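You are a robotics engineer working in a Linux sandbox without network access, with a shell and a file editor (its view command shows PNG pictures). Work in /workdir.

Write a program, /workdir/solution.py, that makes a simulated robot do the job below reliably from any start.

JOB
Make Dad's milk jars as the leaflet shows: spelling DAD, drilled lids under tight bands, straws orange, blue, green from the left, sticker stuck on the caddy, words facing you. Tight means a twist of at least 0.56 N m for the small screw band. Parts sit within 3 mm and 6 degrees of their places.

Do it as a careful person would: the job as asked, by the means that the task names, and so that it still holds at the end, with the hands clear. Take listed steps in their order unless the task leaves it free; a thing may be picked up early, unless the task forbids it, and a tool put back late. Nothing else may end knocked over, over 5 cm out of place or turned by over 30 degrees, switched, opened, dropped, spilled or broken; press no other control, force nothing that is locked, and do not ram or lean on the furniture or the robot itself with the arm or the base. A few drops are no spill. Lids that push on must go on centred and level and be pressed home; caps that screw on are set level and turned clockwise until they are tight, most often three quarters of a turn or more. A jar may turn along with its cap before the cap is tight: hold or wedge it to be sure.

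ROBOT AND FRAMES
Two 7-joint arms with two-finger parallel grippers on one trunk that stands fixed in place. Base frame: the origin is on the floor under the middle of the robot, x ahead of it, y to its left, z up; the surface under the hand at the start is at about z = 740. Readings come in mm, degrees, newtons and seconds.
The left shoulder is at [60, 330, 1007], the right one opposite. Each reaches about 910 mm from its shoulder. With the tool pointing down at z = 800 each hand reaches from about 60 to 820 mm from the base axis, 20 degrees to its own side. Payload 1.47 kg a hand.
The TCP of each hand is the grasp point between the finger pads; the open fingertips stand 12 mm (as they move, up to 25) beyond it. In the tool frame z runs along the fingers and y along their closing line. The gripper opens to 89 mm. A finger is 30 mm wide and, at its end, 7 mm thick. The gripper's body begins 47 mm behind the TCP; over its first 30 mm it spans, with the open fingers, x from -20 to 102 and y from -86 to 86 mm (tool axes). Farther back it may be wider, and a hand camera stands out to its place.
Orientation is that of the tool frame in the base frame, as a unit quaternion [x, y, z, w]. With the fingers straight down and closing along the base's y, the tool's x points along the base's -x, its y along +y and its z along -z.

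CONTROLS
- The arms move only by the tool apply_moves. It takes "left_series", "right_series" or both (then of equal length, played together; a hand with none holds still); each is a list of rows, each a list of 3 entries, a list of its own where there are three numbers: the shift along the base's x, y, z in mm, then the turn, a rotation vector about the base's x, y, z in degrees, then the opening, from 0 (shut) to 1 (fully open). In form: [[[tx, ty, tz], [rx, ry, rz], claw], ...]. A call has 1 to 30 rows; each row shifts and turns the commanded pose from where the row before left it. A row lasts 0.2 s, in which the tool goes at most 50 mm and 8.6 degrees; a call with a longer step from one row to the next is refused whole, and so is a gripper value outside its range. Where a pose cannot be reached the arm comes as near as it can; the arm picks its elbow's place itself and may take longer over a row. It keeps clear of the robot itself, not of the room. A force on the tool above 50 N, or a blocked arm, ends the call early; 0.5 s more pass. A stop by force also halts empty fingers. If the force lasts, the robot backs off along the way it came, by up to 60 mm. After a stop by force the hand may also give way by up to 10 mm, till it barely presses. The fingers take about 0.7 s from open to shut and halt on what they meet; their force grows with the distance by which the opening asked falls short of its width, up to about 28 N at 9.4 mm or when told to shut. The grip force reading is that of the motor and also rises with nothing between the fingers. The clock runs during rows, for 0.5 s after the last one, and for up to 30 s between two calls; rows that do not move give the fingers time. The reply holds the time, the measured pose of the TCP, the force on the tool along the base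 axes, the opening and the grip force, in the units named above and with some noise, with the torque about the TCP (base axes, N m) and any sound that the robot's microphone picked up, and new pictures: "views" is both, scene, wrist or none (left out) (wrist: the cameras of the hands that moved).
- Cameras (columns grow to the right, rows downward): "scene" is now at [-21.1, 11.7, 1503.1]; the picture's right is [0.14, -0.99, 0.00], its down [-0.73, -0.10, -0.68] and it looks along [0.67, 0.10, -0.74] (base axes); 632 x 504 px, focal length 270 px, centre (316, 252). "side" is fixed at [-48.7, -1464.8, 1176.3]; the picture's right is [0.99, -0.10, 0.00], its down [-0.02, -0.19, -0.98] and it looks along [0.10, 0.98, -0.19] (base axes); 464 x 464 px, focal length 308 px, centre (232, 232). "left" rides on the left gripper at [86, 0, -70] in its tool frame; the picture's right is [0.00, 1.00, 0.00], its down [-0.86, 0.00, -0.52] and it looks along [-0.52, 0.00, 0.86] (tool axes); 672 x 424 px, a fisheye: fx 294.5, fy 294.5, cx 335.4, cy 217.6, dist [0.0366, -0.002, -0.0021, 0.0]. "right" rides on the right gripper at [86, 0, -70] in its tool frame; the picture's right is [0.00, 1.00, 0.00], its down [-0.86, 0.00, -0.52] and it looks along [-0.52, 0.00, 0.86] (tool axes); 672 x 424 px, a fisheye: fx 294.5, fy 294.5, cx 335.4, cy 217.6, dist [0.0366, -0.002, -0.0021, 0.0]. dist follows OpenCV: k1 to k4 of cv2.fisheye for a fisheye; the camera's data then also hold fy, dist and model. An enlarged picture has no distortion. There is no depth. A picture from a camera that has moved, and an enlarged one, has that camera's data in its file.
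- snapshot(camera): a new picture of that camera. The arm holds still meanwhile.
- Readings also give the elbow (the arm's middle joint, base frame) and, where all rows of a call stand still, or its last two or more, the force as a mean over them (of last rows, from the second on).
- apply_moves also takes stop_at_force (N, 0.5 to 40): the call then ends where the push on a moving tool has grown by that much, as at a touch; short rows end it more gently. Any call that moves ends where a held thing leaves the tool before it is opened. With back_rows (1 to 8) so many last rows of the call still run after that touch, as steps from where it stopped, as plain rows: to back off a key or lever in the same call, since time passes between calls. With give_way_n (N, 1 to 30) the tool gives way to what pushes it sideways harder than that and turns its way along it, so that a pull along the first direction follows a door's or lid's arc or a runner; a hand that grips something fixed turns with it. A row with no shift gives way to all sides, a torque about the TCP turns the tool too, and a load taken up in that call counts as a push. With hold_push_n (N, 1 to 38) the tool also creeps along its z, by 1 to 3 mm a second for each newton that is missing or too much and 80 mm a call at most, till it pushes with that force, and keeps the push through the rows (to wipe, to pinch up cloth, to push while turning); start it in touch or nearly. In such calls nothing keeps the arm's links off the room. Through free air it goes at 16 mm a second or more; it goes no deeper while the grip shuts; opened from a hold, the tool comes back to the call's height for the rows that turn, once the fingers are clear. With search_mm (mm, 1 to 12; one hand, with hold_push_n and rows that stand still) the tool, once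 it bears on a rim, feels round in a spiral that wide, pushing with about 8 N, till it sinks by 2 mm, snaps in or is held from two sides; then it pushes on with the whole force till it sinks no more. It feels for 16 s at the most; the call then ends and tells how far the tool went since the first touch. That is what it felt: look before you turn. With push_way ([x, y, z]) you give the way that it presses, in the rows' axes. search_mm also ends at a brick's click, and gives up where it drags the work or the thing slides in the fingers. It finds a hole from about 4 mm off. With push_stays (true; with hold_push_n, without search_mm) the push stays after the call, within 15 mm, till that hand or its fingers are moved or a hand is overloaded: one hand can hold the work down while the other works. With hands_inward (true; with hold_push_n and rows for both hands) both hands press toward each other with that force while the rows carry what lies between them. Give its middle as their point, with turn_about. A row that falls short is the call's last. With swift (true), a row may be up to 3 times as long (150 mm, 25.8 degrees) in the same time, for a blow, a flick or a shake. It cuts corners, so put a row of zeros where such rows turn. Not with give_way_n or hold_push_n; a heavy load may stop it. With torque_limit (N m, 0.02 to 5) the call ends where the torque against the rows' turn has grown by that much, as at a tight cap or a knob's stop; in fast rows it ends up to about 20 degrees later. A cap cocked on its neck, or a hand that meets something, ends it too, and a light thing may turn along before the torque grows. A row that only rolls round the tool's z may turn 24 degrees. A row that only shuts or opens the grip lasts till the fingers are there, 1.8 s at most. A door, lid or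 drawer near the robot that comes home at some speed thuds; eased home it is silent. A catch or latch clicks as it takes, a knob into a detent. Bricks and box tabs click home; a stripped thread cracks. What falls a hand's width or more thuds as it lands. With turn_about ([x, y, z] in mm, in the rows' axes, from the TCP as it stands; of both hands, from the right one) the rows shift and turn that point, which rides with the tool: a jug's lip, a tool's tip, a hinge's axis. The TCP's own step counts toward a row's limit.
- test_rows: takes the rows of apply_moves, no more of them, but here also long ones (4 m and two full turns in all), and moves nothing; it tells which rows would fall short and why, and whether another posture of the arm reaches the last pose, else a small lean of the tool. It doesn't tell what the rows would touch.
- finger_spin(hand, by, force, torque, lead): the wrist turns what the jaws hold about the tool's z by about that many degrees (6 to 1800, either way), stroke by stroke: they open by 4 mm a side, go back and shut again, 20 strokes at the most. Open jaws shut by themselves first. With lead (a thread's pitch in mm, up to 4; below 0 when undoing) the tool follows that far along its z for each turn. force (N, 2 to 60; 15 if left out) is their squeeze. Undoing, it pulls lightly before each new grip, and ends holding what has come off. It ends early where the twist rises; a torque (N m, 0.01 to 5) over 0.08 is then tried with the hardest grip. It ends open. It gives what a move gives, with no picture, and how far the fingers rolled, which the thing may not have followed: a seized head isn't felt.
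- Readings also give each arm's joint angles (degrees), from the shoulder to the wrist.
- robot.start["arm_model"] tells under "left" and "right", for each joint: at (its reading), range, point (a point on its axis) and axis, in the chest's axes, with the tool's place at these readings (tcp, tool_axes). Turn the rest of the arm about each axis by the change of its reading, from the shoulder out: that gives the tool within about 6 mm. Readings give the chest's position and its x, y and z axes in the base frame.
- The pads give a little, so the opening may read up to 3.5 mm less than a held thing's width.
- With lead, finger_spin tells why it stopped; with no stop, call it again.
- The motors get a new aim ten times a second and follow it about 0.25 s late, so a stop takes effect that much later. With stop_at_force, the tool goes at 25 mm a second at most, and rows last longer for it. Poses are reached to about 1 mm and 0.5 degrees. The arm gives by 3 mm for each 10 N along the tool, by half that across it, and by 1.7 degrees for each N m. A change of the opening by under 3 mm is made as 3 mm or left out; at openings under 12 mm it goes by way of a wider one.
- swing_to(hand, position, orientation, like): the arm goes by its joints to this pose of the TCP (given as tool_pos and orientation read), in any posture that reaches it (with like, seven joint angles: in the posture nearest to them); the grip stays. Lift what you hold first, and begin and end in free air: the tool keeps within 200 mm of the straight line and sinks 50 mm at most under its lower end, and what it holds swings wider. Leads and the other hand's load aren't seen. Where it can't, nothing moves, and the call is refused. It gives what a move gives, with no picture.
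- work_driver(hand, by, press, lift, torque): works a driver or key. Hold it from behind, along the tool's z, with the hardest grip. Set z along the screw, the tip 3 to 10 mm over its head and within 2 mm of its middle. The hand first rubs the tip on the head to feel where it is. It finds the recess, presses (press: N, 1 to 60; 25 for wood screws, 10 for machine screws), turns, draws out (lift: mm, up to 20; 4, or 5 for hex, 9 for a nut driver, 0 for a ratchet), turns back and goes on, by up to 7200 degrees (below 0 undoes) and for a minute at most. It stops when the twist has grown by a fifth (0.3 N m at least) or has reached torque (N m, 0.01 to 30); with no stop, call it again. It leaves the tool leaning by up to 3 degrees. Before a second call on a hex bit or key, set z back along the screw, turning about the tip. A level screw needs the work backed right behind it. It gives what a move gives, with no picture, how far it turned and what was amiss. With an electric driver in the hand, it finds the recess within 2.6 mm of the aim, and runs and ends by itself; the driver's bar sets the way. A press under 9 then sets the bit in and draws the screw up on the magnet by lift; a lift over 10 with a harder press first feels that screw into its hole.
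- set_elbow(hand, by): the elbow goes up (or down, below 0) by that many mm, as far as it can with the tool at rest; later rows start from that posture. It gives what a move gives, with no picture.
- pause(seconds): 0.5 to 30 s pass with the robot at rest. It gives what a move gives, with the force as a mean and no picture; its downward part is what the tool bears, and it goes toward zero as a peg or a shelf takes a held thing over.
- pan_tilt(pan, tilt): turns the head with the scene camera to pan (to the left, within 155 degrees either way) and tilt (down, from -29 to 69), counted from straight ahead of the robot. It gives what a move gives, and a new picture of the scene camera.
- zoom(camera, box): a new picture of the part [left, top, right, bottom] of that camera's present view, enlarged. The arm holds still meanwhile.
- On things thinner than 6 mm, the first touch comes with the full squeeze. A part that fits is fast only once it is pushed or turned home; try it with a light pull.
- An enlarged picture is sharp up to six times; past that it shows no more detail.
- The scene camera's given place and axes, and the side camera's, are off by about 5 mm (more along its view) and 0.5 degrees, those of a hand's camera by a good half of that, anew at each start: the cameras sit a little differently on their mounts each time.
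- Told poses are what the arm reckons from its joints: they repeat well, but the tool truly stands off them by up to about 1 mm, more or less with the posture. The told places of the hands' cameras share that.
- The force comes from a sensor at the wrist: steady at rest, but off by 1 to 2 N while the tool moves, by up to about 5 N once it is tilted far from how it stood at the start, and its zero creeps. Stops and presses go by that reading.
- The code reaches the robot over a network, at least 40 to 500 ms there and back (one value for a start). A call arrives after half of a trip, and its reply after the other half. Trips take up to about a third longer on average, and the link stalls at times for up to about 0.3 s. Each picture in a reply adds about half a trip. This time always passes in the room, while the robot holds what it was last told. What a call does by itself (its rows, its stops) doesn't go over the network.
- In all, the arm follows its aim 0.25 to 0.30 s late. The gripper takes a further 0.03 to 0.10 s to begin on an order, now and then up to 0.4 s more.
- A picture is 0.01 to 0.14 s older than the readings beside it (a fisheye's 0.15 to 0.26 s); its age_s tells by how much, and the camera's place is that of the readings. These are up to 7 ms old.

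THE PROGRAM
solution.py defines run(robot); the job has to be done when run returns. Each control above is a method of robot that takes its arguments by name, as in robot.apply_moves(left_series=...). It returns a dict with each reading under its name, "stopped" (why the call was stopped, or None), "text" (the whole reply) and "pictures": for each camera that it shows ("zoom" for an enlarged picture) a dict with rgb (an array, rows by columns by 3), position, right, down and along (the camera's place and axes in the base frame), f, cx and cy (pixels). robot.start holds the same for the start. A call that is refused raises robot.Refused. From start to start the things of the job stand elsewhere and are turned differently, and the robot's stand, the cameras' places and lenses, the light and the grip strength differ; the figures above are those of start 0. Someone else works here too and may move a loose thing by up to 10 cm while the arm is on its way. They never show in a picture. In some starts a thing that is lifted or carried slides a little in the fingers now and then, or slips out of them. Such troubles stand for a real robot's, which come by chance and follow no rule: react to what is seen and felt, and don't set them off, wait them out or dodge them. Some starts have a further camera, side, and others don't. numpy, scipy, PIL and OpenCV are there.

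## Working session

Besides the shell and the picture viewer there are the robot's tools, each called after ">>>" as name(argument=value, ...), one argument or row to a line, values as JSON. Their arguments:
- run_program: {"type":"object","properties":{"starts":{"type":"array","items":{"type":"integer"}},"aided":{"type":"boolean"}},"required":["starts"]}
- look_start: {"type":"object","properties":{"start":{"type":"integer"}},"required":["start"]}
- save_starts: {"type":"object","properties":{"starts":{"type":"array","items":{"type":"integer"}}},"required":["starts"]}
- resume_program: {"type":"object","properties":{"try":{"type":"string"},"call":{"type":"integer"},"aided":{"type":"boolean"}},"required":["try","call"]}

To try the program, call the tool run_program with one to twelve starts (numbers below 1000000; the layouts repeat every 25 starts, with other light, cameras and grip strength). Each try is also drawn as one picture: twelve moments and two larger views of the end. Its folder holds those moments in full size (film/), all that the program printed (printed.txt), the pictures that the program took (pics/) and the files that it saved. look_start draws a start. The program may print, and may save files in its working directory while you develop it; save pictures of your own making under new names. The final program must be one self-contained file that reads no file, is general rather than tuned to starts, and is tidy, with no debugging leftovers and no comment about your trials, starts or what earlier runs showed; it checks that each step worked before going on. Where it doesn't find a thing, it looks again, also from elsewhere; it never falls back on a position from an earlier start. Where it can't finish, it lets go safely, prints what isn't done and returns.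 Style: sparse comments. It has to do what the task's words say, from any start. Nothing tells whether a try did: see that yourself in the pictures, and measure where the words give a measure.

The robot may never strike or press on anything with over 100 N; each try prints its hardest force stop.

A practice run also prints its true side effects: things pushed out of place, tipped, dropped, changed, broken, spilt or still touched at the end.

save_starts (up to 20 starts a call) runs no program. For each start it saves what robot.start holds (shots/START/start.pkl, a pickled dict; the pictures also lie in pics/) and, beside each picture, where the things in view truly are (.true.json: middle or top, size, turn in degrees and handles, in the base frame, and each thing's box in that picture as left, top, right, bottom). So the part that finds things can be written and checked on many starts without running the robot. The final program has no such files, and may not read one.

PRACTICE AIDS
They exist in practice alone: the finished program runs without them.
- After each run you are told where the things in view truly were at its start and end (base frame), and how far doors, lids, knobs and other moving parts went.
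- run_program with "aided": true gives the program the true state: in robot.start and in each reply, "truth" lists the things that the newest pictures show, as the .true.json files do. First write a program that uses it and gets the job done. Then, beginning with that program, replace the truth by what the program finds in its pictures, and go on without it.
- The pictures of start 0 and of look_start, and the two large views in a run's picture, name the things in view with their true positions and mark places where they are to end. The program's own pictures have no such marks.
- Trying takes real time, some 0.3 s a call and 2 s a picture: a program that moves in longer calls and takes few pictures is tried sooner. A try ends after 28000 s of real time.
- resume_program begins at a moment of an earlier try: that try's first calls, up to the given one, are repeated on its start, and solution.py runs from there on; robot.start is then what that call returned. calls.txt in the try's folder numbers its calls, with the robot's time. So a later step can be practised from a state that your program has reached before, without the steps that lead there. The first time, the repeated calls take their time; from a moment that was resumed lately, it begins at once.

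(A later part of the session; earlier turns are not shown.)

```bash
cd /workdir && cat src/30_job.py
```

```text
# ---------------------------------------------------------------- the job

HOME = np.array([428.0, -5.0, CADDY_TOP])
WORD = dict(zip(POCKETS, "DAD"))
STRAWS = dict(zip(POCKETS, ("orange", "blue", "green")))
JAR_TOP = POCKET_FLOOR + MILK_HEIGHT + MOUTH
LID_TOP = JAR_TOP + 2
STRAW_TOP = POCKET_FLOOR + 5 + STRAW_LENGTH
TIGHT = 0.56
CLEAR, SURE, FAINT = 0.55, 0.42, 0.25
TRIES = 5
OVERHEAD = 78.0
LANE = DECK - 12
# With its tail, the sticker's near edge bears as if it ran this much aslant.
ASLANT = -4.5
SIDEWAYS_POSTURE = [25.0, 47.0, -15.0, 151.0, 5.0, -82.0, 105.0]


class Held:
    """Grips a thing and keeps where it sits in the tool's frame."""

    def __init__(self, arm, kind, pos, width):
        self.arm, self.kind, self.width = arm, kind, width
        arm.rest()
        self.offset, self.frame = arm.rot.T @ (pos - arm.pos) * (1, 0, 1), arm.rot.T
        self.unloaded = arm.read("contact_force")[2]
        arm.grip(0)
        self.feel()

    @property
    def pos(self):
        return self.arm.pos + self.arm.rot @ self.offset

    def feel(self):
        if abs(self.arm.gap - self.width) > 3:
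            raise Trouble(f"the {self.kind.name} is not in the hand")

    def level(self, heading):
        return turning(down(heading) @ self.frame[:, 2], UP) @ down(heading)

    def bring(self, pos, heading, within=0.3):
        """Brings the thing, level, exactly to a place."""
        rot = self.level(heading)
        self.arm.settle(pos - rot @ self.offset, rot, within, step=20)

    def lower(self, z, force):
        """Lowers the thing toward a height till it bears; gives the height that it came to."""
        self.arm.touch(self.arm.pos[2] + z - self.pos[2], force, 2)
        self.feel()
        return self.pos[2]

    def seat(self, mouth, heading, depth, spacing):
        """Lowers the thing this deep past a rim; where it meets the rim, it tries again a little aside."""
        for miss in range(24):
            if miss % 6 == 0:
                self.bring(mouth + 8 * UP, heading, 2)
                self.look()
            self.bring(mouth + 3 * UP + spacing * np.sqrt(miss + (miss > 0)) * way(137.5 * miss), heading)
            if self.lower(mouth[2] - depth - 6, 3) < mouth[2] - 0.65 * depth:
                return
            self.arm.shift(3 * UP)
        raise Trouble(f"the {self.kind.name} doesn't go into its place")


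class HeldJar(Held):
    """A jar hangs upright from the fingers, and can only slide down in them."""

    def look(self):
        self.feel()
        view = self.arm.look(self.pos, 50)
        score, now, _ = best(JAR.fit(view, self.pos - depth * UP, np.eye(3), (0.3, 0.3, 2, 0, 0, 0), 1.5)
                             for depth in range(-3, 16, 3))
        if score > FAINT and abs(now[2] - self.pos[2]) > 2:
            self.offset[2] += self.pos[2] - now[2]

    def weigh(self):
        self.arm.rest()
        if self.arm.read("contact_force")[2] > self.unloaded - 0.6:
            raise Trouble("the jar has slipped")

    def carry(self, pos, heading):
        """Stops if the jar bumps or slips onto something."""
        self.weigh()
        for _ in range(5):
            stopped = self.arm.move(pos - down(heading) @ self.offset, down(heading), step=20, stop_at_force=2)
            self.weigh()
            self.look()
            if not stopped:
                return
        raise Trouble("the jar catches on something")


class HeldRing(Held):
    """A lid or a band may shift and tilt in the fingers."""

    def __init__(self, arm, kind, pos, width):
        super().__init__(arm, kind, pos, width)
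        score, seen, _ = kind.spot(arm.look(pos, kind.radius + 15), [self.pos], np.eye(3), 10, depth=0.5)
        if score < FAINT or apart(seen, self.pos) > 4:
            raise Trouble(f"the {kind.name} is not between the fingers")
        self.seen = arm.rot.T @ (seen - arm.pos)
        self.offset[1] = self.seen[1]

    def look(self):
        self.feel()
        arm, kind = self.arm, self.kind
        arm.rest()
        pos, rot = arm.pos + arm.rot @ self.seen, arm.rot @ self.frame
        view = arm.look(pos, kind.radius + 15)
        score, now, now_rot = kind.fit(view, pos, rot, (2, 2, 0, 0, 0, 0), 1.5)
        if score < SURE or np.linalg.norm(now - pos) > 1.5:
            guesses = [pos + depth * arm.rot[:, 2] for depth in (-3, 0, 3, 6, 10)]
            score, now, now_rot = best([(score + 0.03, now, now_rot), kind.spot(view, guesses, rot, 12, tilt=3)])
        if score < FAINT:
            raise Trouble(f"the {kind.name} has slid in the fingers")
        slide = arm.rot.T @ (now - pos) * (1, 0, 1)
        if np.linalg.norm(slide) > 1.5:
            self.offset, self.seen, self.frame = self.offset + slide, self.seen + slide, arm.rot.T @ now_rot


class Job:
    def __init__(self, robot):
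        self.link = Link(robot)
        self.left, self.right = Arm(self.link, "left"), Arm(self.link, "right")
        self.head = Head(self.link)
        self.caddy_pos, self.caddy_rot = HOME, np.eye(3)
        self.leads = {}
        self.held = None
        self.filled = []
        self.steadied = False
        self.turned = 0.0
        self.tries = 0
        self.faults = []

    def steps(self):
        yield "checking the hands' cameras", self.calibrate
        yield "turning the caddy to the front", self.place_caddy
        yield "laying the sticker", self.lay_sticker
        yield "pressing the sticker on", self.press_sticker
        for number in range(len(POCKETS)):
            yield f"jar {number + 1}", self.place_jar
        for number, y in enumerate(POCKETS):
            yield f"lid {number + 1}", functools.partial(self.place_lid, y)
        for number, y in enumerate(POCKETS):
            yield f"band {number + 1}", functools.partial(self.place_band, y)
            yield f"tightening band {number + 1}", functools.partial(self.tighten, y)
        yield "letting go of the caddy", self.leave_caddy
        for y in POCKETS[::-1]:
            yield f"the {STRAWS[y]} straw", functools.partial(self.place_straw, y)
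        yield "the last look", self.inspect

    def attempt(self, name, step):
        for self.tries in range(TRIES):
            self.held = None
            try:
                step()
                return True
            except Trouble as trouble:
                print(f"{name}: {trouble}")
                self.let_go()
        return False

    def let_go(self, for_good=False):
        """Sets down what is held, but for a sticker or straw that is kept for the next try, and clears the hands."""
        self.steadied = False
        self.leads.clear()
        for arm in (self.right, self.left):
            if for_good or not arm.holding:
                arm.kept = None
            with contextlib.suppress(Trouble):
                if arm.holding and arm.kept is None:
                    self.set_down(arm)
            if self.held and self.held.arm is arm:
                self.leads[self.held.kind] = [(1.0, at(self.held.pos, self.held.kind.heights[0]), np.eye(3))]
            with contextlib.suppress(Trouble):
                arm.shift(15 * UP, rows=3)
                arm.rise(935)
            with contextlib.suppress(Trouble):
                arm.park()

    def set_down(self, arm):
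        if arm is self.right and arm.gap < 58 and self.over_caddy(arm.pos, 40):
            arm.rise(897)
            arm.move(self.on_caddy(DECK, -200, 897), step=30)
        arm.touch(TABLE + 15, 3)
        arm.grip(arm.gap + 16)

    # ------------------------------------------------------------ finding things

    def on_caddy(self, x, y, z):
        return at(self.caddy_pos + self.caddy_rot @ (x, y, 0), z)

    def over_caddy(self, pos, margin=0):
        return bool(np.all(np.abs(self.caddy_rot.T @ (pos - self.caddy_pos))[:2] < np.add((66, 115), margin)))

    def overview(self, arm=None):
        """Pictures of the whole top, by the head or else by a hand."""
        for y in (330, 0, -330):
            middle = np.array([590.0, y, 780.0])
            if arm is None:
                yield self.head.look(middle, 260), middle
            elif y * arm.sign >= 0:
                arm.swing(np.array([470.0, y, 1050.0]), down(0))
                yield arm.look(), middle

    def survey(self, kind, arm=None):
        """Likely places for things of a kind, the likeliest first."""
        hits = []
        for hit in ranked(hit for view, middle in self.overview(arm) for hit in kind.scan(view, middle)):
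            if hit[0] > SURE and all(apart(hit[1], other[1]) > 50 for other in hits):
                hits.append(hit)
        return hits

    def see(self, arm, kind, guesses, reach, rot=np.eye(3), tilt=0, least=FAINT):
        view = arm.look(guesses[0], kind.radius + reach + 5)
        score, pos, rot = kind.spot(view, guesses, rot, reach, tilt)
        if score < least:
            raise Trouble(f"the {kind.name} is not where it was")
        return pos, rot

    def confirm(self, arm, kind, pos, rot=np.eye(3), least=FAINT):
        """Measures a thing again, which must not have moved far."""
        now, rot = self.see(arm, kind, [pos], 10, rot, least=least)
        if apart(now, pos) > 6:
            raise Trouble(f"the {kind.name} has moved")
        return now, rot

    def confirm_caddy(self, arm, least=CLEAR):
        self.caddy_pos, self.caddy_rot = self.confirm(arm, CADDY, self.caddy_pos, self.caddy_rot, least)

    def look_down(self, arm, kind, guess, heading, z):
        """Measures a thing from straight above, where its height doesn't matter."""
        for _ in range(2):
            arm.move(arm.within_reach(at(guess - OVERHEAD * way(heading), z)), down(heading))
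            before, (guess, _) = guess, self.see(arm, kind, [guess], 25, least=SURE)
            if apart(before, guess) < 6:
                break
        return guess

    def find(self, arm, kind, examine):
        """Follows leads, the nearest first, till one bears examining; looks for new ones, at last from elsewhere."""
        for eye in ("old leads", None, None, arm):
            if eye != "old leads":
                arm.park()
                hits = [hit for hit in self.survey(kind, eye) if not self.placed(kind, hit[1])]
                sure = [hit for hit in hits[:3] if hit[0] > 0.73 * hits[0][0]]
                self.leads[kind] = sorted(sure, key=lambda hit: hit[1][0]) + hits[len(sure):4]
            while self.leads.get(kind):
                _, pos, rot = self.leads[kind].pop(0)
                if np.linalg.norm(arm.within_reach(at(pos, 780)) - at(pos, 780)) < 40:
                    with contextlib.suppress(Trouble):
                        return examine(pos, rot)
        raise Trouble(f"no {kind.name} was found")

    def placed(self, kind, pos):
        """Whether a lead, taken from afar at the height of the trays, points at the filled caddy."""
        return kind is not CADDY and any(apart(pos, self.on_caddy(POCKET_ROW + 35, y, 0)) < 60 for y in self.filled)

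    def measure_caddy(self, arm, heading, reach=10):
        arm.move(arm.within_reach(at(self.on_caddy(DECK, 0, 0) + 30 * way(heading), 928)), down(heading))
        self.caddy_pos, self.caddy_rot = self.see(arm, CADDY, [self.caddy_pos], reach, self.caddy_rot, least=SURE)

    def survey_caddy(self):
        """Finds the caddy anew, roughly."""
        self.left.park()
        self.right.park()
        hits = self.survey(CADDY) or self.survey(CADDY, self.left) or self.survey(CADDY, self.right)
        if not hits:
            raise Trouble("the caddy was not found")
        _, self.caddy_pos, self.caddy_rot = hits[0]

    def visit_caddy(self, arm):
        """Brings an empty hand over the caddy and measures it, wherever it has gone."""
        self.survey_caddy()
        heading = yaw(self.caddy_rot) + 90
        arm.swing(arm.within_reach(self.on_caddy(DECK, 0, 960)), down(heading))
        arm.grip(FULL_GAP)
        for reach in (85, 10):
            self.measure_caddy(arm, heading, reach)

    # ------------------------------------------------------------ the steps

    def calibrate(self):
        """The fingertips tell how each camera sits on its hand."""
        for arm in (self.left, self.right):
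            place = np.array([390.0, (400.0 + 25 * self.tries) * arm.sign, 830.0])
            arm.swing(at(place, 950), down(90 * arm.sign))
            arm.move(place, gap=60)
            arm.shift(rows=2)
            score, error = find_fingers(arm.look(arm.pos + 5 * arm.rot[:, 2], 55), arm.pos, arm.rot, arm.gap)
            if score < SURE:
                raise Trouble(f"the {arm.name} camera doesn't show the fingers")
            arm.lens_error -= arm.rot.T @ error
            arm.rise(950)

    def place_caddy(self):
        self.survey_caddy()
        goal = HOME + DECK * way(0)
        arm = self.left if self.on_caddy(DECK, 0, 0)[1] > 0 else self.right
        side = arm.easier_side(self.caddy_pos, yaw(self.caddy_rot), goal, 0)
        arm.swing(arm.within_reach(self.on_caddy(DECK, 0, 950)), down(yaw(self.caddy_rot) + side))
        arm.grip(84)
        self.measure_caddy(arm, yaw(self.caddy_rot) + side, 35)
        arm.settle(self.on_caddy(DECK, 0, 820), down(yaw(self.caddy_rot) + side), 1.5)
        self.confirm_caddy(arm)
        if arm.touch(CADDY_TOP + 4, 6) or abs(arm.grip(0) - 64) > 3:
            arm.grip(84)
            raise Trouble("the fingers missed the caddy's deck")
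        arm.rise(CADDY_TOP + 24, step=10)
        arm.move([goal[0], arm.pos[1], arm.pos[2]], step=30)
        arm.move(at(goal, arm.pos[2]), down(side), step=30)
        arm.touch(CADDY_TOP - 4, 5)
        arm.grip(84)
        arm.rise(860)
        self.caddy_pos, self.caddy_rot = HOME, np.eye(3)
        self.measure_caddy(arm, side, 20)
        if apart(self.caddy_pos, HOME) > 12 or abs(yaw(self.caddy_rot)) > 2.5:
            raise Trouble("the caddy stands askew")
        arm.park()

    def peel_sticker(self):
        """The right hand pinches the sticker's free edge; the left holds its tray down."""
        left, right = self.left, self.right

        def examine(pos, rot):
            right.swing(at(pos - 60 * way(0), 940), down(-90))
            right.move(at(pos, 880), gap=FULL_GAP)
            return self.see(right, STICKER, [pos], 35, rot, least=SURE)

        pos, rot = self.find(right, STICKER, examine)
        ahead, aside = rot[:, 1], -rot[:, 0]
        sideways = leaning(azimuth(ahead), 68, -90)
        right.move(at(pos - 70 * way(0), 990), gap=24)
        right.swing(at(pos - 90 * ahead, 925), sideways, SIDEWAYS_POSTURE)
        right.move(pos - 80 * ahead + 5 * aside + 55 * UP)
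        pos, rot = self.confirm(right, STICKER, pos, rot)

        slanted = leaning(azimuth(ahead) - 65, 35, 0)
        on_tray = at(pos + 6 * ahead + 71 * aside, TRAY + 8.6) - tip_length(0) * slanted[:, 2]
        left.swing(np.array([450.0, pos[1] + 330, 950.0]), down(-65))
        left.move(on_tray + 80 * UP, slanted, gap=0)
        left.settle(on_tray + 10 * UP, slanted, 1.5)
< truncated lines 346-397 >
...] - 4 * behind[:, 0], behind, gap=39)
        left.settle(stop - 22 * behind[:, 2] - 4 * behind[:, 0], behind)
        left.move(stop - 4 * behind[:, 0], step=4, stop_at_force=3)
        left.move(stop + 1.5 * behind[:, 0], step=0.5, stop_at_force=1)
        left.shift(-1.2 * behind[:, 0], rows=3)

        right.opening, right.kept = 6, None
        right.shift(2 * UP, rows=2)
        right.shift(rows=3)
        right.shift(-15 * right.rot[:, 2], rows=15)
        right.shift(-6 * self.caddy_rot[:, 0], rows=3)
        left.shift(-6 * behind[:, 0], rows=2)
        left.shift(-20 * behind[:, 2], rows=2)
        left.move(self.on_caddy(30, 60, 930), down(0))
        right.move(right.pos + (0, 0, 30))
        right.move(self.on_caddy(10, -130, 925))
        right.park()

    def press_sticker(self):
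        left = self.left
        if self.tries:
            self.visit_caddy(left)
        heading = yaw(self.caddy_rot)
        left.move(self.on_caddy(DECK, 0, 820), down(heading), gap=0)
        for y in (0, 28, -28):
            left.move(self.on_caddy(DECK, y, 806))
            if not left.touch(790, 3, 3):
                raise Trouble("the caddy's deck is not under the fingers")
            left.press(25, 0.25)
            left.let_up()
        left.move(self.on_caddy(0, 0, 900), gap=FULL_GAP)
        self.confirm_caddy(left)
        place = self.on_caddy(DECK, 0, CADDY_TOP + 0.5)
        pos, rot = self.see(left, STICKER, [place], 15, self.caddy_rot @ rz(-90))
        if apart(pos, place) > 3 or angle_between(rot[:, 1], self.caddy_rot[:, 0]) > 6:
            self.faults.append(f"the sticker is stuck {apart(pos, place):.0f} mm off its place")

    def examine_jar(self, pos, _):
        """Goes round a jar till its label shows; gives its place, its frame and its pocket."""
        arm = self.left
        if arm.pos[2] > 950 or apart(arm.pos, pos) > 150:
            arm.rise(900)
            arm.swing(arm.within_reach(at(pos - 40 * way(0), 960)), down(arm.bearing(pos) + 150))
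        for turn in (160, 70, -20, -110, 115, 25, -65, -155):
            heading = arm.bearing(pos) + turn
            arm.move(arm.within_reach(at(pos + 15 * way(heading), 885)), down(heading), gap=FULL_GAP)
            view = arm.look(pos, 85)
            score, pos, _ = JAR.spot(view, [at(pos, z) for z in JAR.heights], np.eye(3), 50)
            if score < 0.9 * SURE or any(apart(pos, self.on_caddy(POCKET_ROW, y, 0)) < 30 for y in self.filled):
                break
            score, letter, rot = read_label(view, pos)
            free = [y for y in POCKETS[::-1] if WORD[y] == letter and y not in self.filled]
            if score > CLEAR and free and abs(wrap(yaw(rot) - azimuth(view.origin - pos))) < 47:
                others = [np.abs(rot.T @ (lead[1] - pos))[:2] for lead in self.leads[JAR]]
                if self.tries < 2 and any(np.all(other < (100, 55)) for other in others):
                    raise Trouble("another jar stands in the fingers' way")
                return pos, rot, free[0]
        raise Trouble("no jar with a label that is wanted")

    def place_jar(self):
        arm = self.left
        if self.tries:
            self.visit_caddy(arm)
        pos, rot, y = self.find(arm, JAR, self.examine_jar)
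        front = yaw(self.caddy_rot) + 180
        side = arm.easier_side(pos, yaw(rot), self.on_caddy(POCKET_ROW, y, 0), front)
        pos = self.look_down(arm, JAR_FROM_ABOVE, pos, yaw(rot) + side, 885)
        pos[2] = min(JAR.heights, key=lambda z: abs(z - pos[2]))
        arm.settle(at(pos, 875), down(yaw(rot) + side), gap=69)
        self.confirm(arm, JAR, pos)
        if arm.touch(pos[2] + 11, 5):
            raise Trouble("the fingers met the jar")
        jar = self.held = HeldJar(arm, JAR, pos, 54.3)

        # The jar goes low over the table and the deck, so that a slip does no harm.
        low, hover = max(pos[2], TRAY + MILK_HEIGHT + 8) + 10, CADDY_TOP + MILK_HEIGHT + 8
        beside, before = self.on_caddy(LANE, 190, hover), self.on_caddy(LANE, y, hover)
        clear = np.array([min(pos[0], 440.0), max(pos[1], beside[1]), 0])
        if any(self.over_caddy(point, 36) for point in np.linspace(pos, clear, 20)):
            low = max(low, hover)
        jar.bring(at(pos, low), yaw(rot) + side, 2)
        if not self.over_caddy(pos):
            jar.carry(at(clear, low), yaw(rot) + side)
            jar.carry(at(beside, low), front + side)
            jar.carry(beside, front + side)
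        jar.carry(before, front + side)
        try:
            self.confirm_caddy(arm, SURE)
            heading = yaw(self.caddy_rot) + 180 + side
            jar.carry(self.on_caddy(POCKET_ROW, y, hover), heading)
            jar.seat(self.on_caddy(POCKET_ROW, y, CADDY_TOP + MILK_HEIGHT), heading, CADDY_TOP - POCKET_FLOOR, 0.8)
        except Trouble:
            for point in (at(jar.pos, hover), before, beside):
                jar.carry(point, front + side)
            raise
        arm.grip(70)
        arm.rise(890)
        self.filled.append(y)
        if len(self.filled) == len(POCKETS):
            arm.park()

    def fetch(self, kind, width, reach_down, y, on_jar):
        """Takes a lid or a band and brings it beside the jars; a failed try may have left it on its jar, at these heights."""
        arm = self.right
        heading = (90, 90, 135, -135, 160)[self.tries]

        def examine(pos, _, heights=kind.heights):
            if arm.pos[2] > 950:
                arm.swing(arm.within_reach(at(pos - 50 * way(0), 930)), down(heading))
            arm.move(arm.within_reach(at(pos - 35 * way(heading), 890)), down(heading), gap=FULL_GAP)
            pos, _ = self.see(arm, kind, [at(pos, z) for z in heights], 40, least=CLEAR)
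            pos = self.look_down(arm, kind, pos, heading, 890 if self.over_caddy(pos, 100) else 809)
            return at(pos, min(heights, key=lambda z: abs(z - pos[2])))

        pos = None
        if self.tries:
            with contextlib.suppress(Trouble):
                pos = examine(self.on_caddy(POCKET_ROW, y, 0), None, on_jar)
        if pos is None:
            pos = self.find(arm, kind, examine)
        held = self.take(kind, pos, heading, width, reach_down)
        arm.rise(arm.pos[2] + 20, step=10)
        arm.rise(822)
        if not self.over_caddy(pos, 100):
            arm.move(self.on_caddy(POCKET_ROW, -200, arm.pos[2]), down(90), step=30)
        held.feel()
        arm.rise(897)
        return held

    def take(self, kind, pos, heading, width, reach_down):
        """The fingertips go this far under the top; for a lid that lies flat, they feel their way down."""
        arm = self.right
        flat = pos[2] - LID_DEPTH in (TABLE, TRAY, CADDY_TOP)
        grip = pos + (tip_length(width + 14) - LID_DEPTH if flat else tip_length(width) - reach_down) * UP
        arm.settle(grip + 25 * UP, down(heading), 0.5, gap=width + 14)
        if arm.touch(grip[2] - 5 * flat, 3, 2 if flat else 4):
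            if arm.pos[2] > grip[2] + 2:
                raise Trouble(f"the fingers met something beside the {kind.name}")
            arm.shift(2.6 * UP)
        self.held = HeldRing(arm, kind, pos, width)
        return self.held

    def place_lid(self, y):
        arm = self.right
        if self.tries:
            self.visit_caddy(arm)
        lid = self.fetch(LID, 46.8, 5, y, [LID_TOP])
        milk = self.look_down(arm, JAR_FROM_ABOVE, self.on_caddy(POCKET_ROW, y, POCKET_FLOOR + MILK_HEIGHT), 90, 897)
        for _ in range(3):
            lid.look()
            lid.bring(at(milk, LID_TOP + 8), 90)
            lid.lower(LID_TOP - 5, 2)
            arm.grip(62)
            self.held = None
            arm.rise(890)
            pos = self.look_down(arm, LID, at(milk, LID_TOP), 90, 897)
            if apart(pos, milk) < 1.1:
                return
            lid = self.take(LID, at(pos, LID_TOP), 90, 46.8, 4)
            arm.rise(arm.pos[2] + 10, step=5)
        raise Trouble("the lid doesn't sit on the middle of its jar")

    def steady_caddy(self):
        """The left hand leans on the caddy's corner, so that it doesn't turn with a band."""
        if self.steadied:
            return
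        arm = self.left
        self.visit_caddy(arm)
        slanted = leaning(yaw(self.caddy_rot) - 85, 55, 90)
        corner = self.on_caddy(-48, 101, CADDY_TOP + 6) - tip_length(0) * slanted[:, 2]
        arm.move(corner + (0, 150, 130), down(5), gap=0)
        arm.move(corner + (0, 100, 80), slanted)
        arm.settle(corner + 12 * UP, slanted, 1)
        if not arm.touch(corner[2] - 12, 2, 3):
            raise Trouble("the left hand missed the caddy")
        arm.press(26, 0.25, push_stays=True)
        self.steadied = True

    def place_band(self, y):
        arm = self.right
        self.steady_caddy()
        band = self.fetch(BAND, 51.2, 10.7, y, LID_TOP + np.arange(6, 16, 2))
        lid = self.look_down(arm, LID, self.on_caddy(POCKET_ROW, y, LID_TOP), 90, 897)
        band.seat(at(lid, LID_TOP + BAND_DEPTH), 90, 7.5, 0.4)
        self.turned = 0.0

    def tighten(self, y):
        arm = self.right
        if self.tries:
            self.steady_caddy()
            arm.swing(self.on_caddy(POCKET_ROW, y, 930), down(90))
            top = self.look_down(arm, BAND, self.on_caddy(POCKET_ROW, y, LID_TOP + 4), 90, 897)
            self.take(BAND, top, 90, 51.2, 10.7).lower(LID_TOP - 2, 3)
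        try:
            rolled, twist = arm.spin(720, 0.8)
            self.turned += rolled
            if twist and self.turned < 200:
                self.turned -= arm.spin(-self.turned - 30, 0.8)[0]
                raise Trouble("the band jammed on its thread")
            if twist < TIGHT:
                raise Trouble("the band isn't tight")
            # The jar turns with the band as far as its pocket lets it: then back to the middle of its play.
            slack = arm.read("torque")[2]
            arm.grip(0)
            for _ in range(14):
                arm.shift(turn=-1.5)
                if arm.read("torque")[2] - slack > 0.3:
                    break
            arm.shift(turn=7.2, rows=2)
        finally:
            arm.grip(66)
            self.held = None
        arm.rise(900)

    def leave_caddy(self):
        if self.steadied:
            self.let_go()
        self.visit_caddy(self.right)
        self.right.park()

    def take_straw(self, colour):
        """Draws a straw from its holder and keeps where its lower end is in the tool's frame."""
        arm = self.left
        slanted = leaning(-45, 15, 180)
        to_tips = tip_length(7) * slanted[:, 2]
        for eye in (None, None, arm):
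            arm.park()
            score, top = best(search_straw(view, at(middle, 900), 115, colour, 240, 2.0)
                              for view, middle in self.overview(eye))
            if score > 0.13:
                break
        else:
            raise Trouble(f"no {colour} straw was found")
        arm.swing(at(top - 140 * way(0), 990), down(135))
        views = []
        for offset in (25 * way(135) + 55 * way(225), 10 * way(135)):
            arm.move(top + offset + 16 * UP - to_tips, slanted, gap=FULL_GAP)
            views.append(arm.look(top - 50 * UP, 85))
            score, top = search_straw(views[-1], top, 115, colour, 45, 1.0)
            if score < 0.13:
                raise Trouble(f"the {colour} straw is not where it was")
        score, grip, axis = straw_axis(views, top - 20 * UP, -85, 10)
        if score < SURE or apart(grip, top) > 15:
            raise Trouble(f"the {colour} straw doesn't show clearly")
        arm.settle(grip + 32 * UP - to_tips, slanted, 1, gap=30)
        if arm.move(grip - to_tips, step=5, stop_at_force=3) or abs(arm.grip(0) - 6.8) > 2:
            arm.grip(30)
            raise Trouble(f"the fingers missed the {colour} straw")
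        arm.kept = arm.rot.T @ (grip - (STRAW_LENGTH - 20) * axis - arm.pos)
        arm.move(arm.pos + 45 * axis, step=10)
        arm.move(arm.pos + (-90, 0, 60), step=25)

    def place_straw(self, y):
        arm = self.left
        if self.tries:
            self.leave_caddy()
            if arm.kept is None and self.straw_stands(y):
                return
        if arm.kept is None:
            self.take_straw(STRAWS[y])
        slanted = leaning(-80, 15, 180)
        hole = self.on_caddy(POCKET_ROW, y, LID_TOP)
        arm.move(self.on_caddy(POCKET_ROW, 200, LID_TOP + 25) - slanted @ arm.kept, slanted, step=30)
        arm.move(hole + 22 * UP - slanted @ arm.kept, step=30)
        for _ in range(8):
            hole, place, axis = self.sight_straw(hole)
            turn = turning(axis, UP)
            arm.settle(hole + turn @ (arm.pos - place), turn @ arm.rot, 0.4, arm.rot.T @ (place - arm.pos))
            if apart(hole, place) < 1.5 and angle_between(axis, UP) < 1.5:
                above = arm.pos
                if not (arm.touch(above[2] - 14, 1.5) or arm.touch(above[2] - 32, 1.5, 1.5)):
                    break
                arm.move(above)
        else:
            raise Trouble("the straw doesn't go into the hole")
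        if not arm.touch(above[2] - 104, 1.5):
            arm.touch(above[2] - 126, 1.5, 1.5)
        arm.kept = None
        arm.grip(30)
        arm.rise(arm.pos[2] + 45)
        if not self.straw_stands(y):
            raise Trouble("the straw doesn't stand in its jar")

    def sight_straw(self, hole):
        """The hole, where the straw points at its height and the straw's direction, as the hand and the head see them."""
        if not self.left.holding:
            raise Trouble("the straw is not in the hand")
        views = [self.left.look(hole + 30 * UP, 60), self.head.look(hole + 45 * UP, 85)]
        for view in views:
            score, seen, _ = SHUT_TOP.spot(view, [hole + UP], np.eye(3), 25, depth=0)
            if score < FAINT:
                raise Trouble("the lid's hole doesn't show")
            _, seen, _ = fit(HOLE, [view], seen - UP, np.eye(3), (0.5, 0.5, 0, 0, 0, 0), 0.5)
            if view is views[0]:
                hole = seen
            view.origin += hole - seen
        score, place, axis = straw_axis(views, hole, 28, 95)
        if score < SURE:
            raise Trouble("the straw doesn't show in the hand")
        return hole, place, axis

    def straw_stands(self, y):
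        top = self.on_caddy(POCKET_ROW, y, STRAW_TOP)
        return search_straw(self.head.look(top - 30 * UP, 85), top, 40, STRAWS[y], 20, 1.0)[0] > 0.15

    def inspect(self):
        self.left.park()
        self.right.park()
        for y in POCKETS:
            if not self.straw_stands(y):
                self.faults.append(f"the {STRAWS[y]} straw doesn't stand in its jar")


def run(robot):
    job = Job(robot)
    steps = list(job.steps())
    while steps and job.attempt(*steps[0]):
        steps.pop(0)
    if steps:
        job.let_go(for_good=True)
    for undone in job.faults + [name for name, _ in steps]:
        print("Not done:", undone)
```

```bash
cd /workdir && cat src/10_core.py && cat dev/inj.py && cat mk.sh
```

```text
"""Makes Dad's milk jars: caddy, sticker, jars, lids, bands and straws, in the leaflet's order."""
import contextlib
import functools
import re

import cv2
import numpy as np
from scipy.spatial.transform import Rotation

UP = np.array([0.0, 0.0, 1.0])
FULL_GAP = 88.8
TABLE = 740.0
TRAY = 746.0


class Trouble(Exception):
    """A step did not go as it should."""


# ---------------------------------------------------------------- geometry

def rz(angle):
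    return Rotation.from_euler("z", angle, degrees=True).as_matrix()


def ry(angle):
    return Rotation.from_euler("y", angle, degrees=True).as_matrix()


def wrap(angle):
    return (angle + 180.0) % 360.0 - 180.0


def way(angle):
    return rz(angle)[:, 0]


def azimuth(vector):
    return float(np.degrees(np.arctan2(vector[1], vector[0])))


def yaw(rot):
    return azimuth(rot[:, 0])


def unit(vector):
    return vector / np.linalg.norm(vector)


def angle_between(a, b):
    return float(np.degrees(np.arctan2(np.linalg.norm(np.cross(a, b)), a @ b)))


def turning(a, b):
    """The least turn that takes one direction into another."""
    return Rotation.align_vectors([b], [a])[0].as_matrix()


def at(point, z):
    return np.array([point[0], point[1], z], float)


def apart(a, b):
    return float(np.hypot(a[0] - b[0], a[1] - b[1]))


def down(heading):
    """Fingers straight down, the hand's camera on the side of this heading."""
    return rz(heading) @ np.diag([1.0, -1.0, -1.0])


def leaning(toward, lean, roll):
    """Fingers leaning toward a heading; roll 0 has the camera on top, 90 on the left."""
    return rz(toward) @ ry(-lean) @ down(roll)


def tip_length(gap):
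    """How far the fingertips stand beyond the TCP."""
    return np.sqrt(55.0 ** 2 - (gap / 2 - 8.935) ** 2) - 30.04


# ---------------------------------------------------------------- cameras

class View:
    """A picture with the camera that took it."""

    def __init__(self, picture):
        self.image = cv2.GaussianBlur(np.log(picture["rgb"].astype(np.float32) + 12), (0, 0), 0.8)
        self.origin = np.array(picture["position"], float)
        self.axes = np.array([picture[key] for key in ("right", "down", "along")], float).T
        self.f = picture["f"]
        self.centre = np.array([picture["cx"], picture["cy"]])
        self.dist = picture["dist"] if picture.get("model") == "fisheye" else None

    def project(self, points):
        local = (np.asarray(points, float) - self.origin) @ self.axes
        flat, depth = local[..., :2], local[..., 2:]
        if self.dist is None:
            return self.centre + self.f * flat / np.maximum(depth, 1e-3)
        radius = np.linalg.norm(flat, axis=-1, keepdims=True) + 1e-9
        angle = np.arctan2(radius, depth)
        bent = angle * (1 + sum(k * angle ** (2 * i + 2) for i, k in enumerate(self.dist)))
        return self.centre + self.f * flat * bent / radius

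    def sample(self, pixels):
        """Log colours at rows of pixels; not a number outside the picture."""
        return cv2.remap(self.image, pixels.astype(np.float32), None, cv2.INTER_LINEAR, borderValue=(np.nan,) * 3)

    def pixel_size(self, point):
        return float(np.linalg.norm(point - self.origin) / self.f)

    def box(self, middle, radius):
        """The part of the picture that shows a ball of this radius."""
        x, y = self.project(middle)
        half = radius / self.pixel_size(middle)
        height, width = self.image.shape[:2]
        x, y = np.clip(x, 10, width - 10), np.clip(y, 10, height - 10)
        return [float(v) for v in (max(0, x - half), max(0, y - half), min(width, x + half), min(height, y + half))]


# ---------------------------------------------------------------- the robot

class Link:
    """Calls the robot and keeps its newest readings."""

    def __init__(self, robot):
        self.robot = robot
        self.state = robot.start

    def call(self, control, **arguments):
        try:
            reply = getattr(self.robot, control)(**arguments)
        except self.robot.Refused as refusal:
            raise Trouble(f"{control} was refused: {refusal}")
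        if "left_tool_pos" in reply:
            self.state = reply
        return reply

    def picture(self, camera, box=None):
        if box is None:
            return View(self.call("snapshot", camera=camera)["pictures"][camera])
        return View(self.call("zoom", camera=camera, box=box)["pictures"]["zoom"])


class Head:
    def __init__(self, link):
        self.link = link
        self.whole = View(link.call("pan_tilt", pan=0, tilt=50)["pictures"]["scene"])

    def look(self, middle, radius):
        return self.link.picture("scene", self.whole.box(middle, radius))


class Arm:
    def __init__(self, link, name):
        self.link, self.name = link, name
        self.sign = 1 if name == "left" else -1
        self.shoulder = np.array([60.0, 330.0 * self.sign, 1007.0])
        self.opening = min(self.gap, FULL_GAP)
        self.kept = None
        self.arrive()
        self.lens = link.picture(name)
        self.lens.origin = self.rot.T @ (self.lens.origin - self.pos)
        self.lens.axes = self.rot.T @ self.lens.axes
        self.lens_error = np.zeros(3)

    def read(self, key):
        return np.array(self.link.state[f"{self.name}_{key}"], float)

    @property
    def gap(self):
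        return float(self.read("finger_gap"))

    @property
    def holding(self):
        return self.opening == 0 and self.gap > 0.2

    def near(self, pos, rot, distance, angle):
        turn = np.degrees(Rotation.from_matrix(rot @ self.rot.T).magnitude())
        return np.linalg.norm(pos - self.pos) < distance and turn < angle

    def arrive(self, *aim):
        """Takes the pose from the readings. They waver after a move, so an aim that they bear out tells more."""
        self.pos, self.rot = self.read("tool_pos"), Rotation.from_quat(self.read("orientation")).as_matrix()
        self.rested = False
        if aim and self.near(*aim, 2, 1):
            self.pos, self.rot = aim

    def rest(self):
        if not self.rested:
            self.link.call("pause", seconds=0.5)
            self.arrive()
            self.rested = True

    def bearing(self, point):
        return azimuth(point - self.shoulder)

    def easier_side(self, start, start_yaw, goal, goal_yaw):
        """The heading, as counted from a thing's own, that turns the wrist least when the thing is carried."""
        def cost(side):
            first, last = wrap(start_yaw + side - self.bearing(start)), wrap(goal_yaw + side - self.bearing(goal))
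            return abs(first - last) + 1000 * (max(abs(first), abs(last)) > 155)

        return min((90, -90), key=cost)

    def within_reach(self, point):
        """The point, drawn toward the shoulder as far as a hand that points down needs it."""
        out = at(point - self.shoulder, 0)
        limit = 68.0 + np.sqrt(648.0 ** 2 - (point[2] - 760.0) ** 2)
        return point - out * max(0.0, 1 - limit / np.linalg.norm(out))

    def look(self, middle=None, radius=None):
        self.rest()
        box = None if middle is None else self.lens.box(self.rot.T @ (middle - self.pos), radius)
        view = self.link.picture(self.name, box)
        view.origin += self.rot @ self.lens_error
        return view

    def play(self, shifts, turns, **options):
        """Runs rows; tells whether they were stopped."""
        rows = [[list(map(float, s)), list(map(float, t)), self.opening / FULL_GAP] for s, t in zip(shifts, turns)]
        for first in range(0, len(rows), 30):
            if self.link.call("apply_moves", **{f"{self.name}_series": rows[first:first + 30]}, **options)["stopped"]:
                self.arrive()
                return True
        rot = self.rot
        for turn in Rotation.from_rotvec(turns, degrees=True).as_matrix():
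            rot = turn @ rot
        self.arrive(self.pos + np.sum(shifts, axis=0), rot)
        return False

    def shift(self, by=(0, 0, 0), turn=0.0, rows=1, **options):
        return self.play([np.array(by) / rows] * rows, [UP * turn / rows] * rows, **options)

    def grip(self, gap):
        self.opening = float(np.clip(gap, 0, FULL_GAP))
        self.shift()
        return self.gap

    def move(self, pos=None, rot=None, gap=None, step=45.0, **options):
        """Goes straight to a pose, easing in and out; tells whether a stop that was asked for ended the move."""
        pos = self.pos if pos is None else np.asarray(pos, float)
        rot = self.rot if rot is None else rot
        self.opening = self.opening if gap is None else gap
        change = rot @ self.rot.T
        spin = np.degrees(np.arctan2(change[1, 0] - change[0, 1], change[0, 0] + change[1, 1]))
        wrist = self.read("joint angles")[6] + self.sign * (spin - self.bearing(pos) + self.bearing(self.pos))
        if abs(spin) > 45 and abs(wrist) > 180:
            spin -= 360 * np.sign(spin)
        tilt = Rotation.from_matrix(rz(-spin) @ change).as_rotvec()
        rows = max(np.linalg.norm(pos - self.pos) / step, (abs(spin) + np.degrees(np.linalg.norm(tilt))) / 8)
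        share = np.linspace(0, 1, max(1, int(np.ceil(rows * 1.5))) + 1)
        share = share * share * (3 - 2 * share)
        path = Rotation.from_rotvec(np.outer(share, UP * np.radians(spin))) * Rotation.from_rotvec(np.outer(share, tilt))
        turns = (path[1:] * path[:-1].inv()).as_rotvec(degrees=True)
        if self.play(np.outer(np.diff(share), pos - self.pos), turns, **options):
            if "stop_at_force" in options:
                return True
            raise Trouble(f"the {self.name} hand was stopped: {self.link.state['stopped']}")
        if not options and not self.near(pos, rot, 2, 1):
            self.rest()
            if 2 < np.linalg.norm(pos - self.pos) < 25:
                self.shift(pos - self.pos)
        self.check_pose(pos, rot)
        return False

    def check_pose(self, pos, rot):
        if not self.near(pos, rot, 6, 4):
            raise Trouble(f"the {self.name} hand did not reach {np.round(pos)}")

    def settle(self, pos, rot, within=0.6, point=(0, 0, 0), **options):
        """Moves, then works off what the joints' friction has left at a point of the tool."""
        self.move(pos, rot, **options)
        for _ in range(3):
            self.rest()
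            error = pos - self.pos + (rot - self.rot) @ point
            if np.linalg.norm(error * (1, 1, 0.5)) < within:
                break
            self.shift(error)

    def touch(self, z, force, step=5.0):
        """Goes straight down to a height; tells whether something stopped it."""
        return self.move(at(self.pos, z), step=step, stop_at_force=force)

    def rise(self, z, step=45.0):
        if z > self.pos[2]:
            self.move(at(self.pos, z), step=step)

    def press(self, force, slant, **options):
        """Pushes down; the slant toward the shoulder offsets the sideways give of the arm."""
        push_way = -slant * way(self.bearing(self.pos)) - UP
        self.shift(rows=8, hold_push_n=force, push_way=push_way.tolist(), **options)

    def let_up(self):
        """Ends a push, under which the arm has given way."""
        self.shift(22 * UP, rows=3)
        self.rest()

    def spin(self, by, torque):
        """Screws what is between the fingers; gives how far they rolled and the twist that stopped them."""
        reply = self.link.call("finger_spin", hand=self.name, by=by, force=20, torque=torque, lead=4 if by > 0 else -4)
        self.opening = self.gap
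        self.arrive()
        rolled = re.search(r"fingers rolled: -?([\d.]+)", reply["text"])
        slipped = re.search(r"at about ([\d.]+) N m", reply["text"])
        twist = float(slipped[1]) if slipped else torque * ("torque asked for" in reply["text"])
        return float(rolled[1]) if rolled else 0.0, twist

    def swing(self, pos, rot, like=None):
        """Goes by the joints to a pose, in the arm's plain posture unless another is given."""
        bearing = self.bearing(pos)
        like = like or [-self.sign * bearing, 10.0, 0.0, 110.0, 0.0, 60.0, self.sign * wrap(yaw(rot) - bearing)]
        self.link.call("swing_to", hand=self.name, position=pos.tolist(), like=like,
                       orientation=Rotation.from_matrix(rot).as_quat().tolist())
        self.arrive(pos, rot)
        self.check_pose(pos, rot)

    def park(self):
        place = np.array([300.0, 500.0 * self.sign, 1000.0])
        if self.kept is not None:
            self.move([450.0, 280.0 * self.sign, self.pos[2]], step=30)
        elif np.linalg.norm(place - self.pos) > 6:
            self.swing(place, down(90 * self.sign))
PLANS = [
 {('jar 2','place_jar.carry',1):'drop', ('lid 1','place_lid.bring',1):'drop', ('band 2','place_band.fetch',3):'drop', ('the green straw','place_straw.take_straw',6):'drop'},
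 {('jar 1','place_jar.carry',4):'drop', ('lid 2','place_lid.fetch',1):'drop', ('band 1','place_band.seat.bring',1):'drop', ('the blue straw','place_straw',2):'raise'},
 {('laying the sticker','lay_sticker',3):'raise', ('lid 3','place_lid.fetch',3):'drop', ('band 3','place_band.fetch',2):'drop', ('tightening band 1','tighten',1):'raise'},
 {('jar 3','place_jar.seat.bring',1):'drop', ('lid 1','place_lid.look_down',1):'drop', ('band 2','place_band.look_down',1):'drop', ('the orange straw','place_straw',4):'drop'}]
_c2 = Link.call; _cnt = {}
def _inj(self, control, **k):
    r = _c2(self, control, **k)
    if control == 'apply_moves' and Dev.job:
        if not hasattr(Dev, 'plan'): Dev.plan = globals().get('PLAN') or PLANS[int(self.robot.start['pictures']['scene']['rgb'].sum()) % len(PLANS)]; say('PLAN', Dev.plan)
        key = (Dev.step, where()); _cnt[key] = _cnt.get(key, 0) + 1
        act = Dev.plan.get(key + (_cnt[key],))
        if act:
            h = 'left' if 'left_series' in k else 'right'; say('INJECT', act, key, r[h + '_tool_pos'])
            if act == 'raise': raise Trouble('injected')
            for g, n in ((r[h + '_finger_gap'] + 10, 4), (0, 5)): r = _c2(self, 'apply_moves', **{h + '_series': [[[0, 0, 0], [0, 0, 0], g / FULL_GAP]] * n})
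    return r
Link.call = _inj
#!/bin/bash
# mk.sh final | dev [extra python line ...]
cd /workdir
cat src/10_core.py src/20_see.py src/25_things.py src/30_job.py > solution.py
if [ "$1" = dev ]; then shift; cat src/80_log.py >> solution.py; for l in "$@"; do echo "$l" >> solution.py; done; fi
python3 -m py_compile solution.py
```

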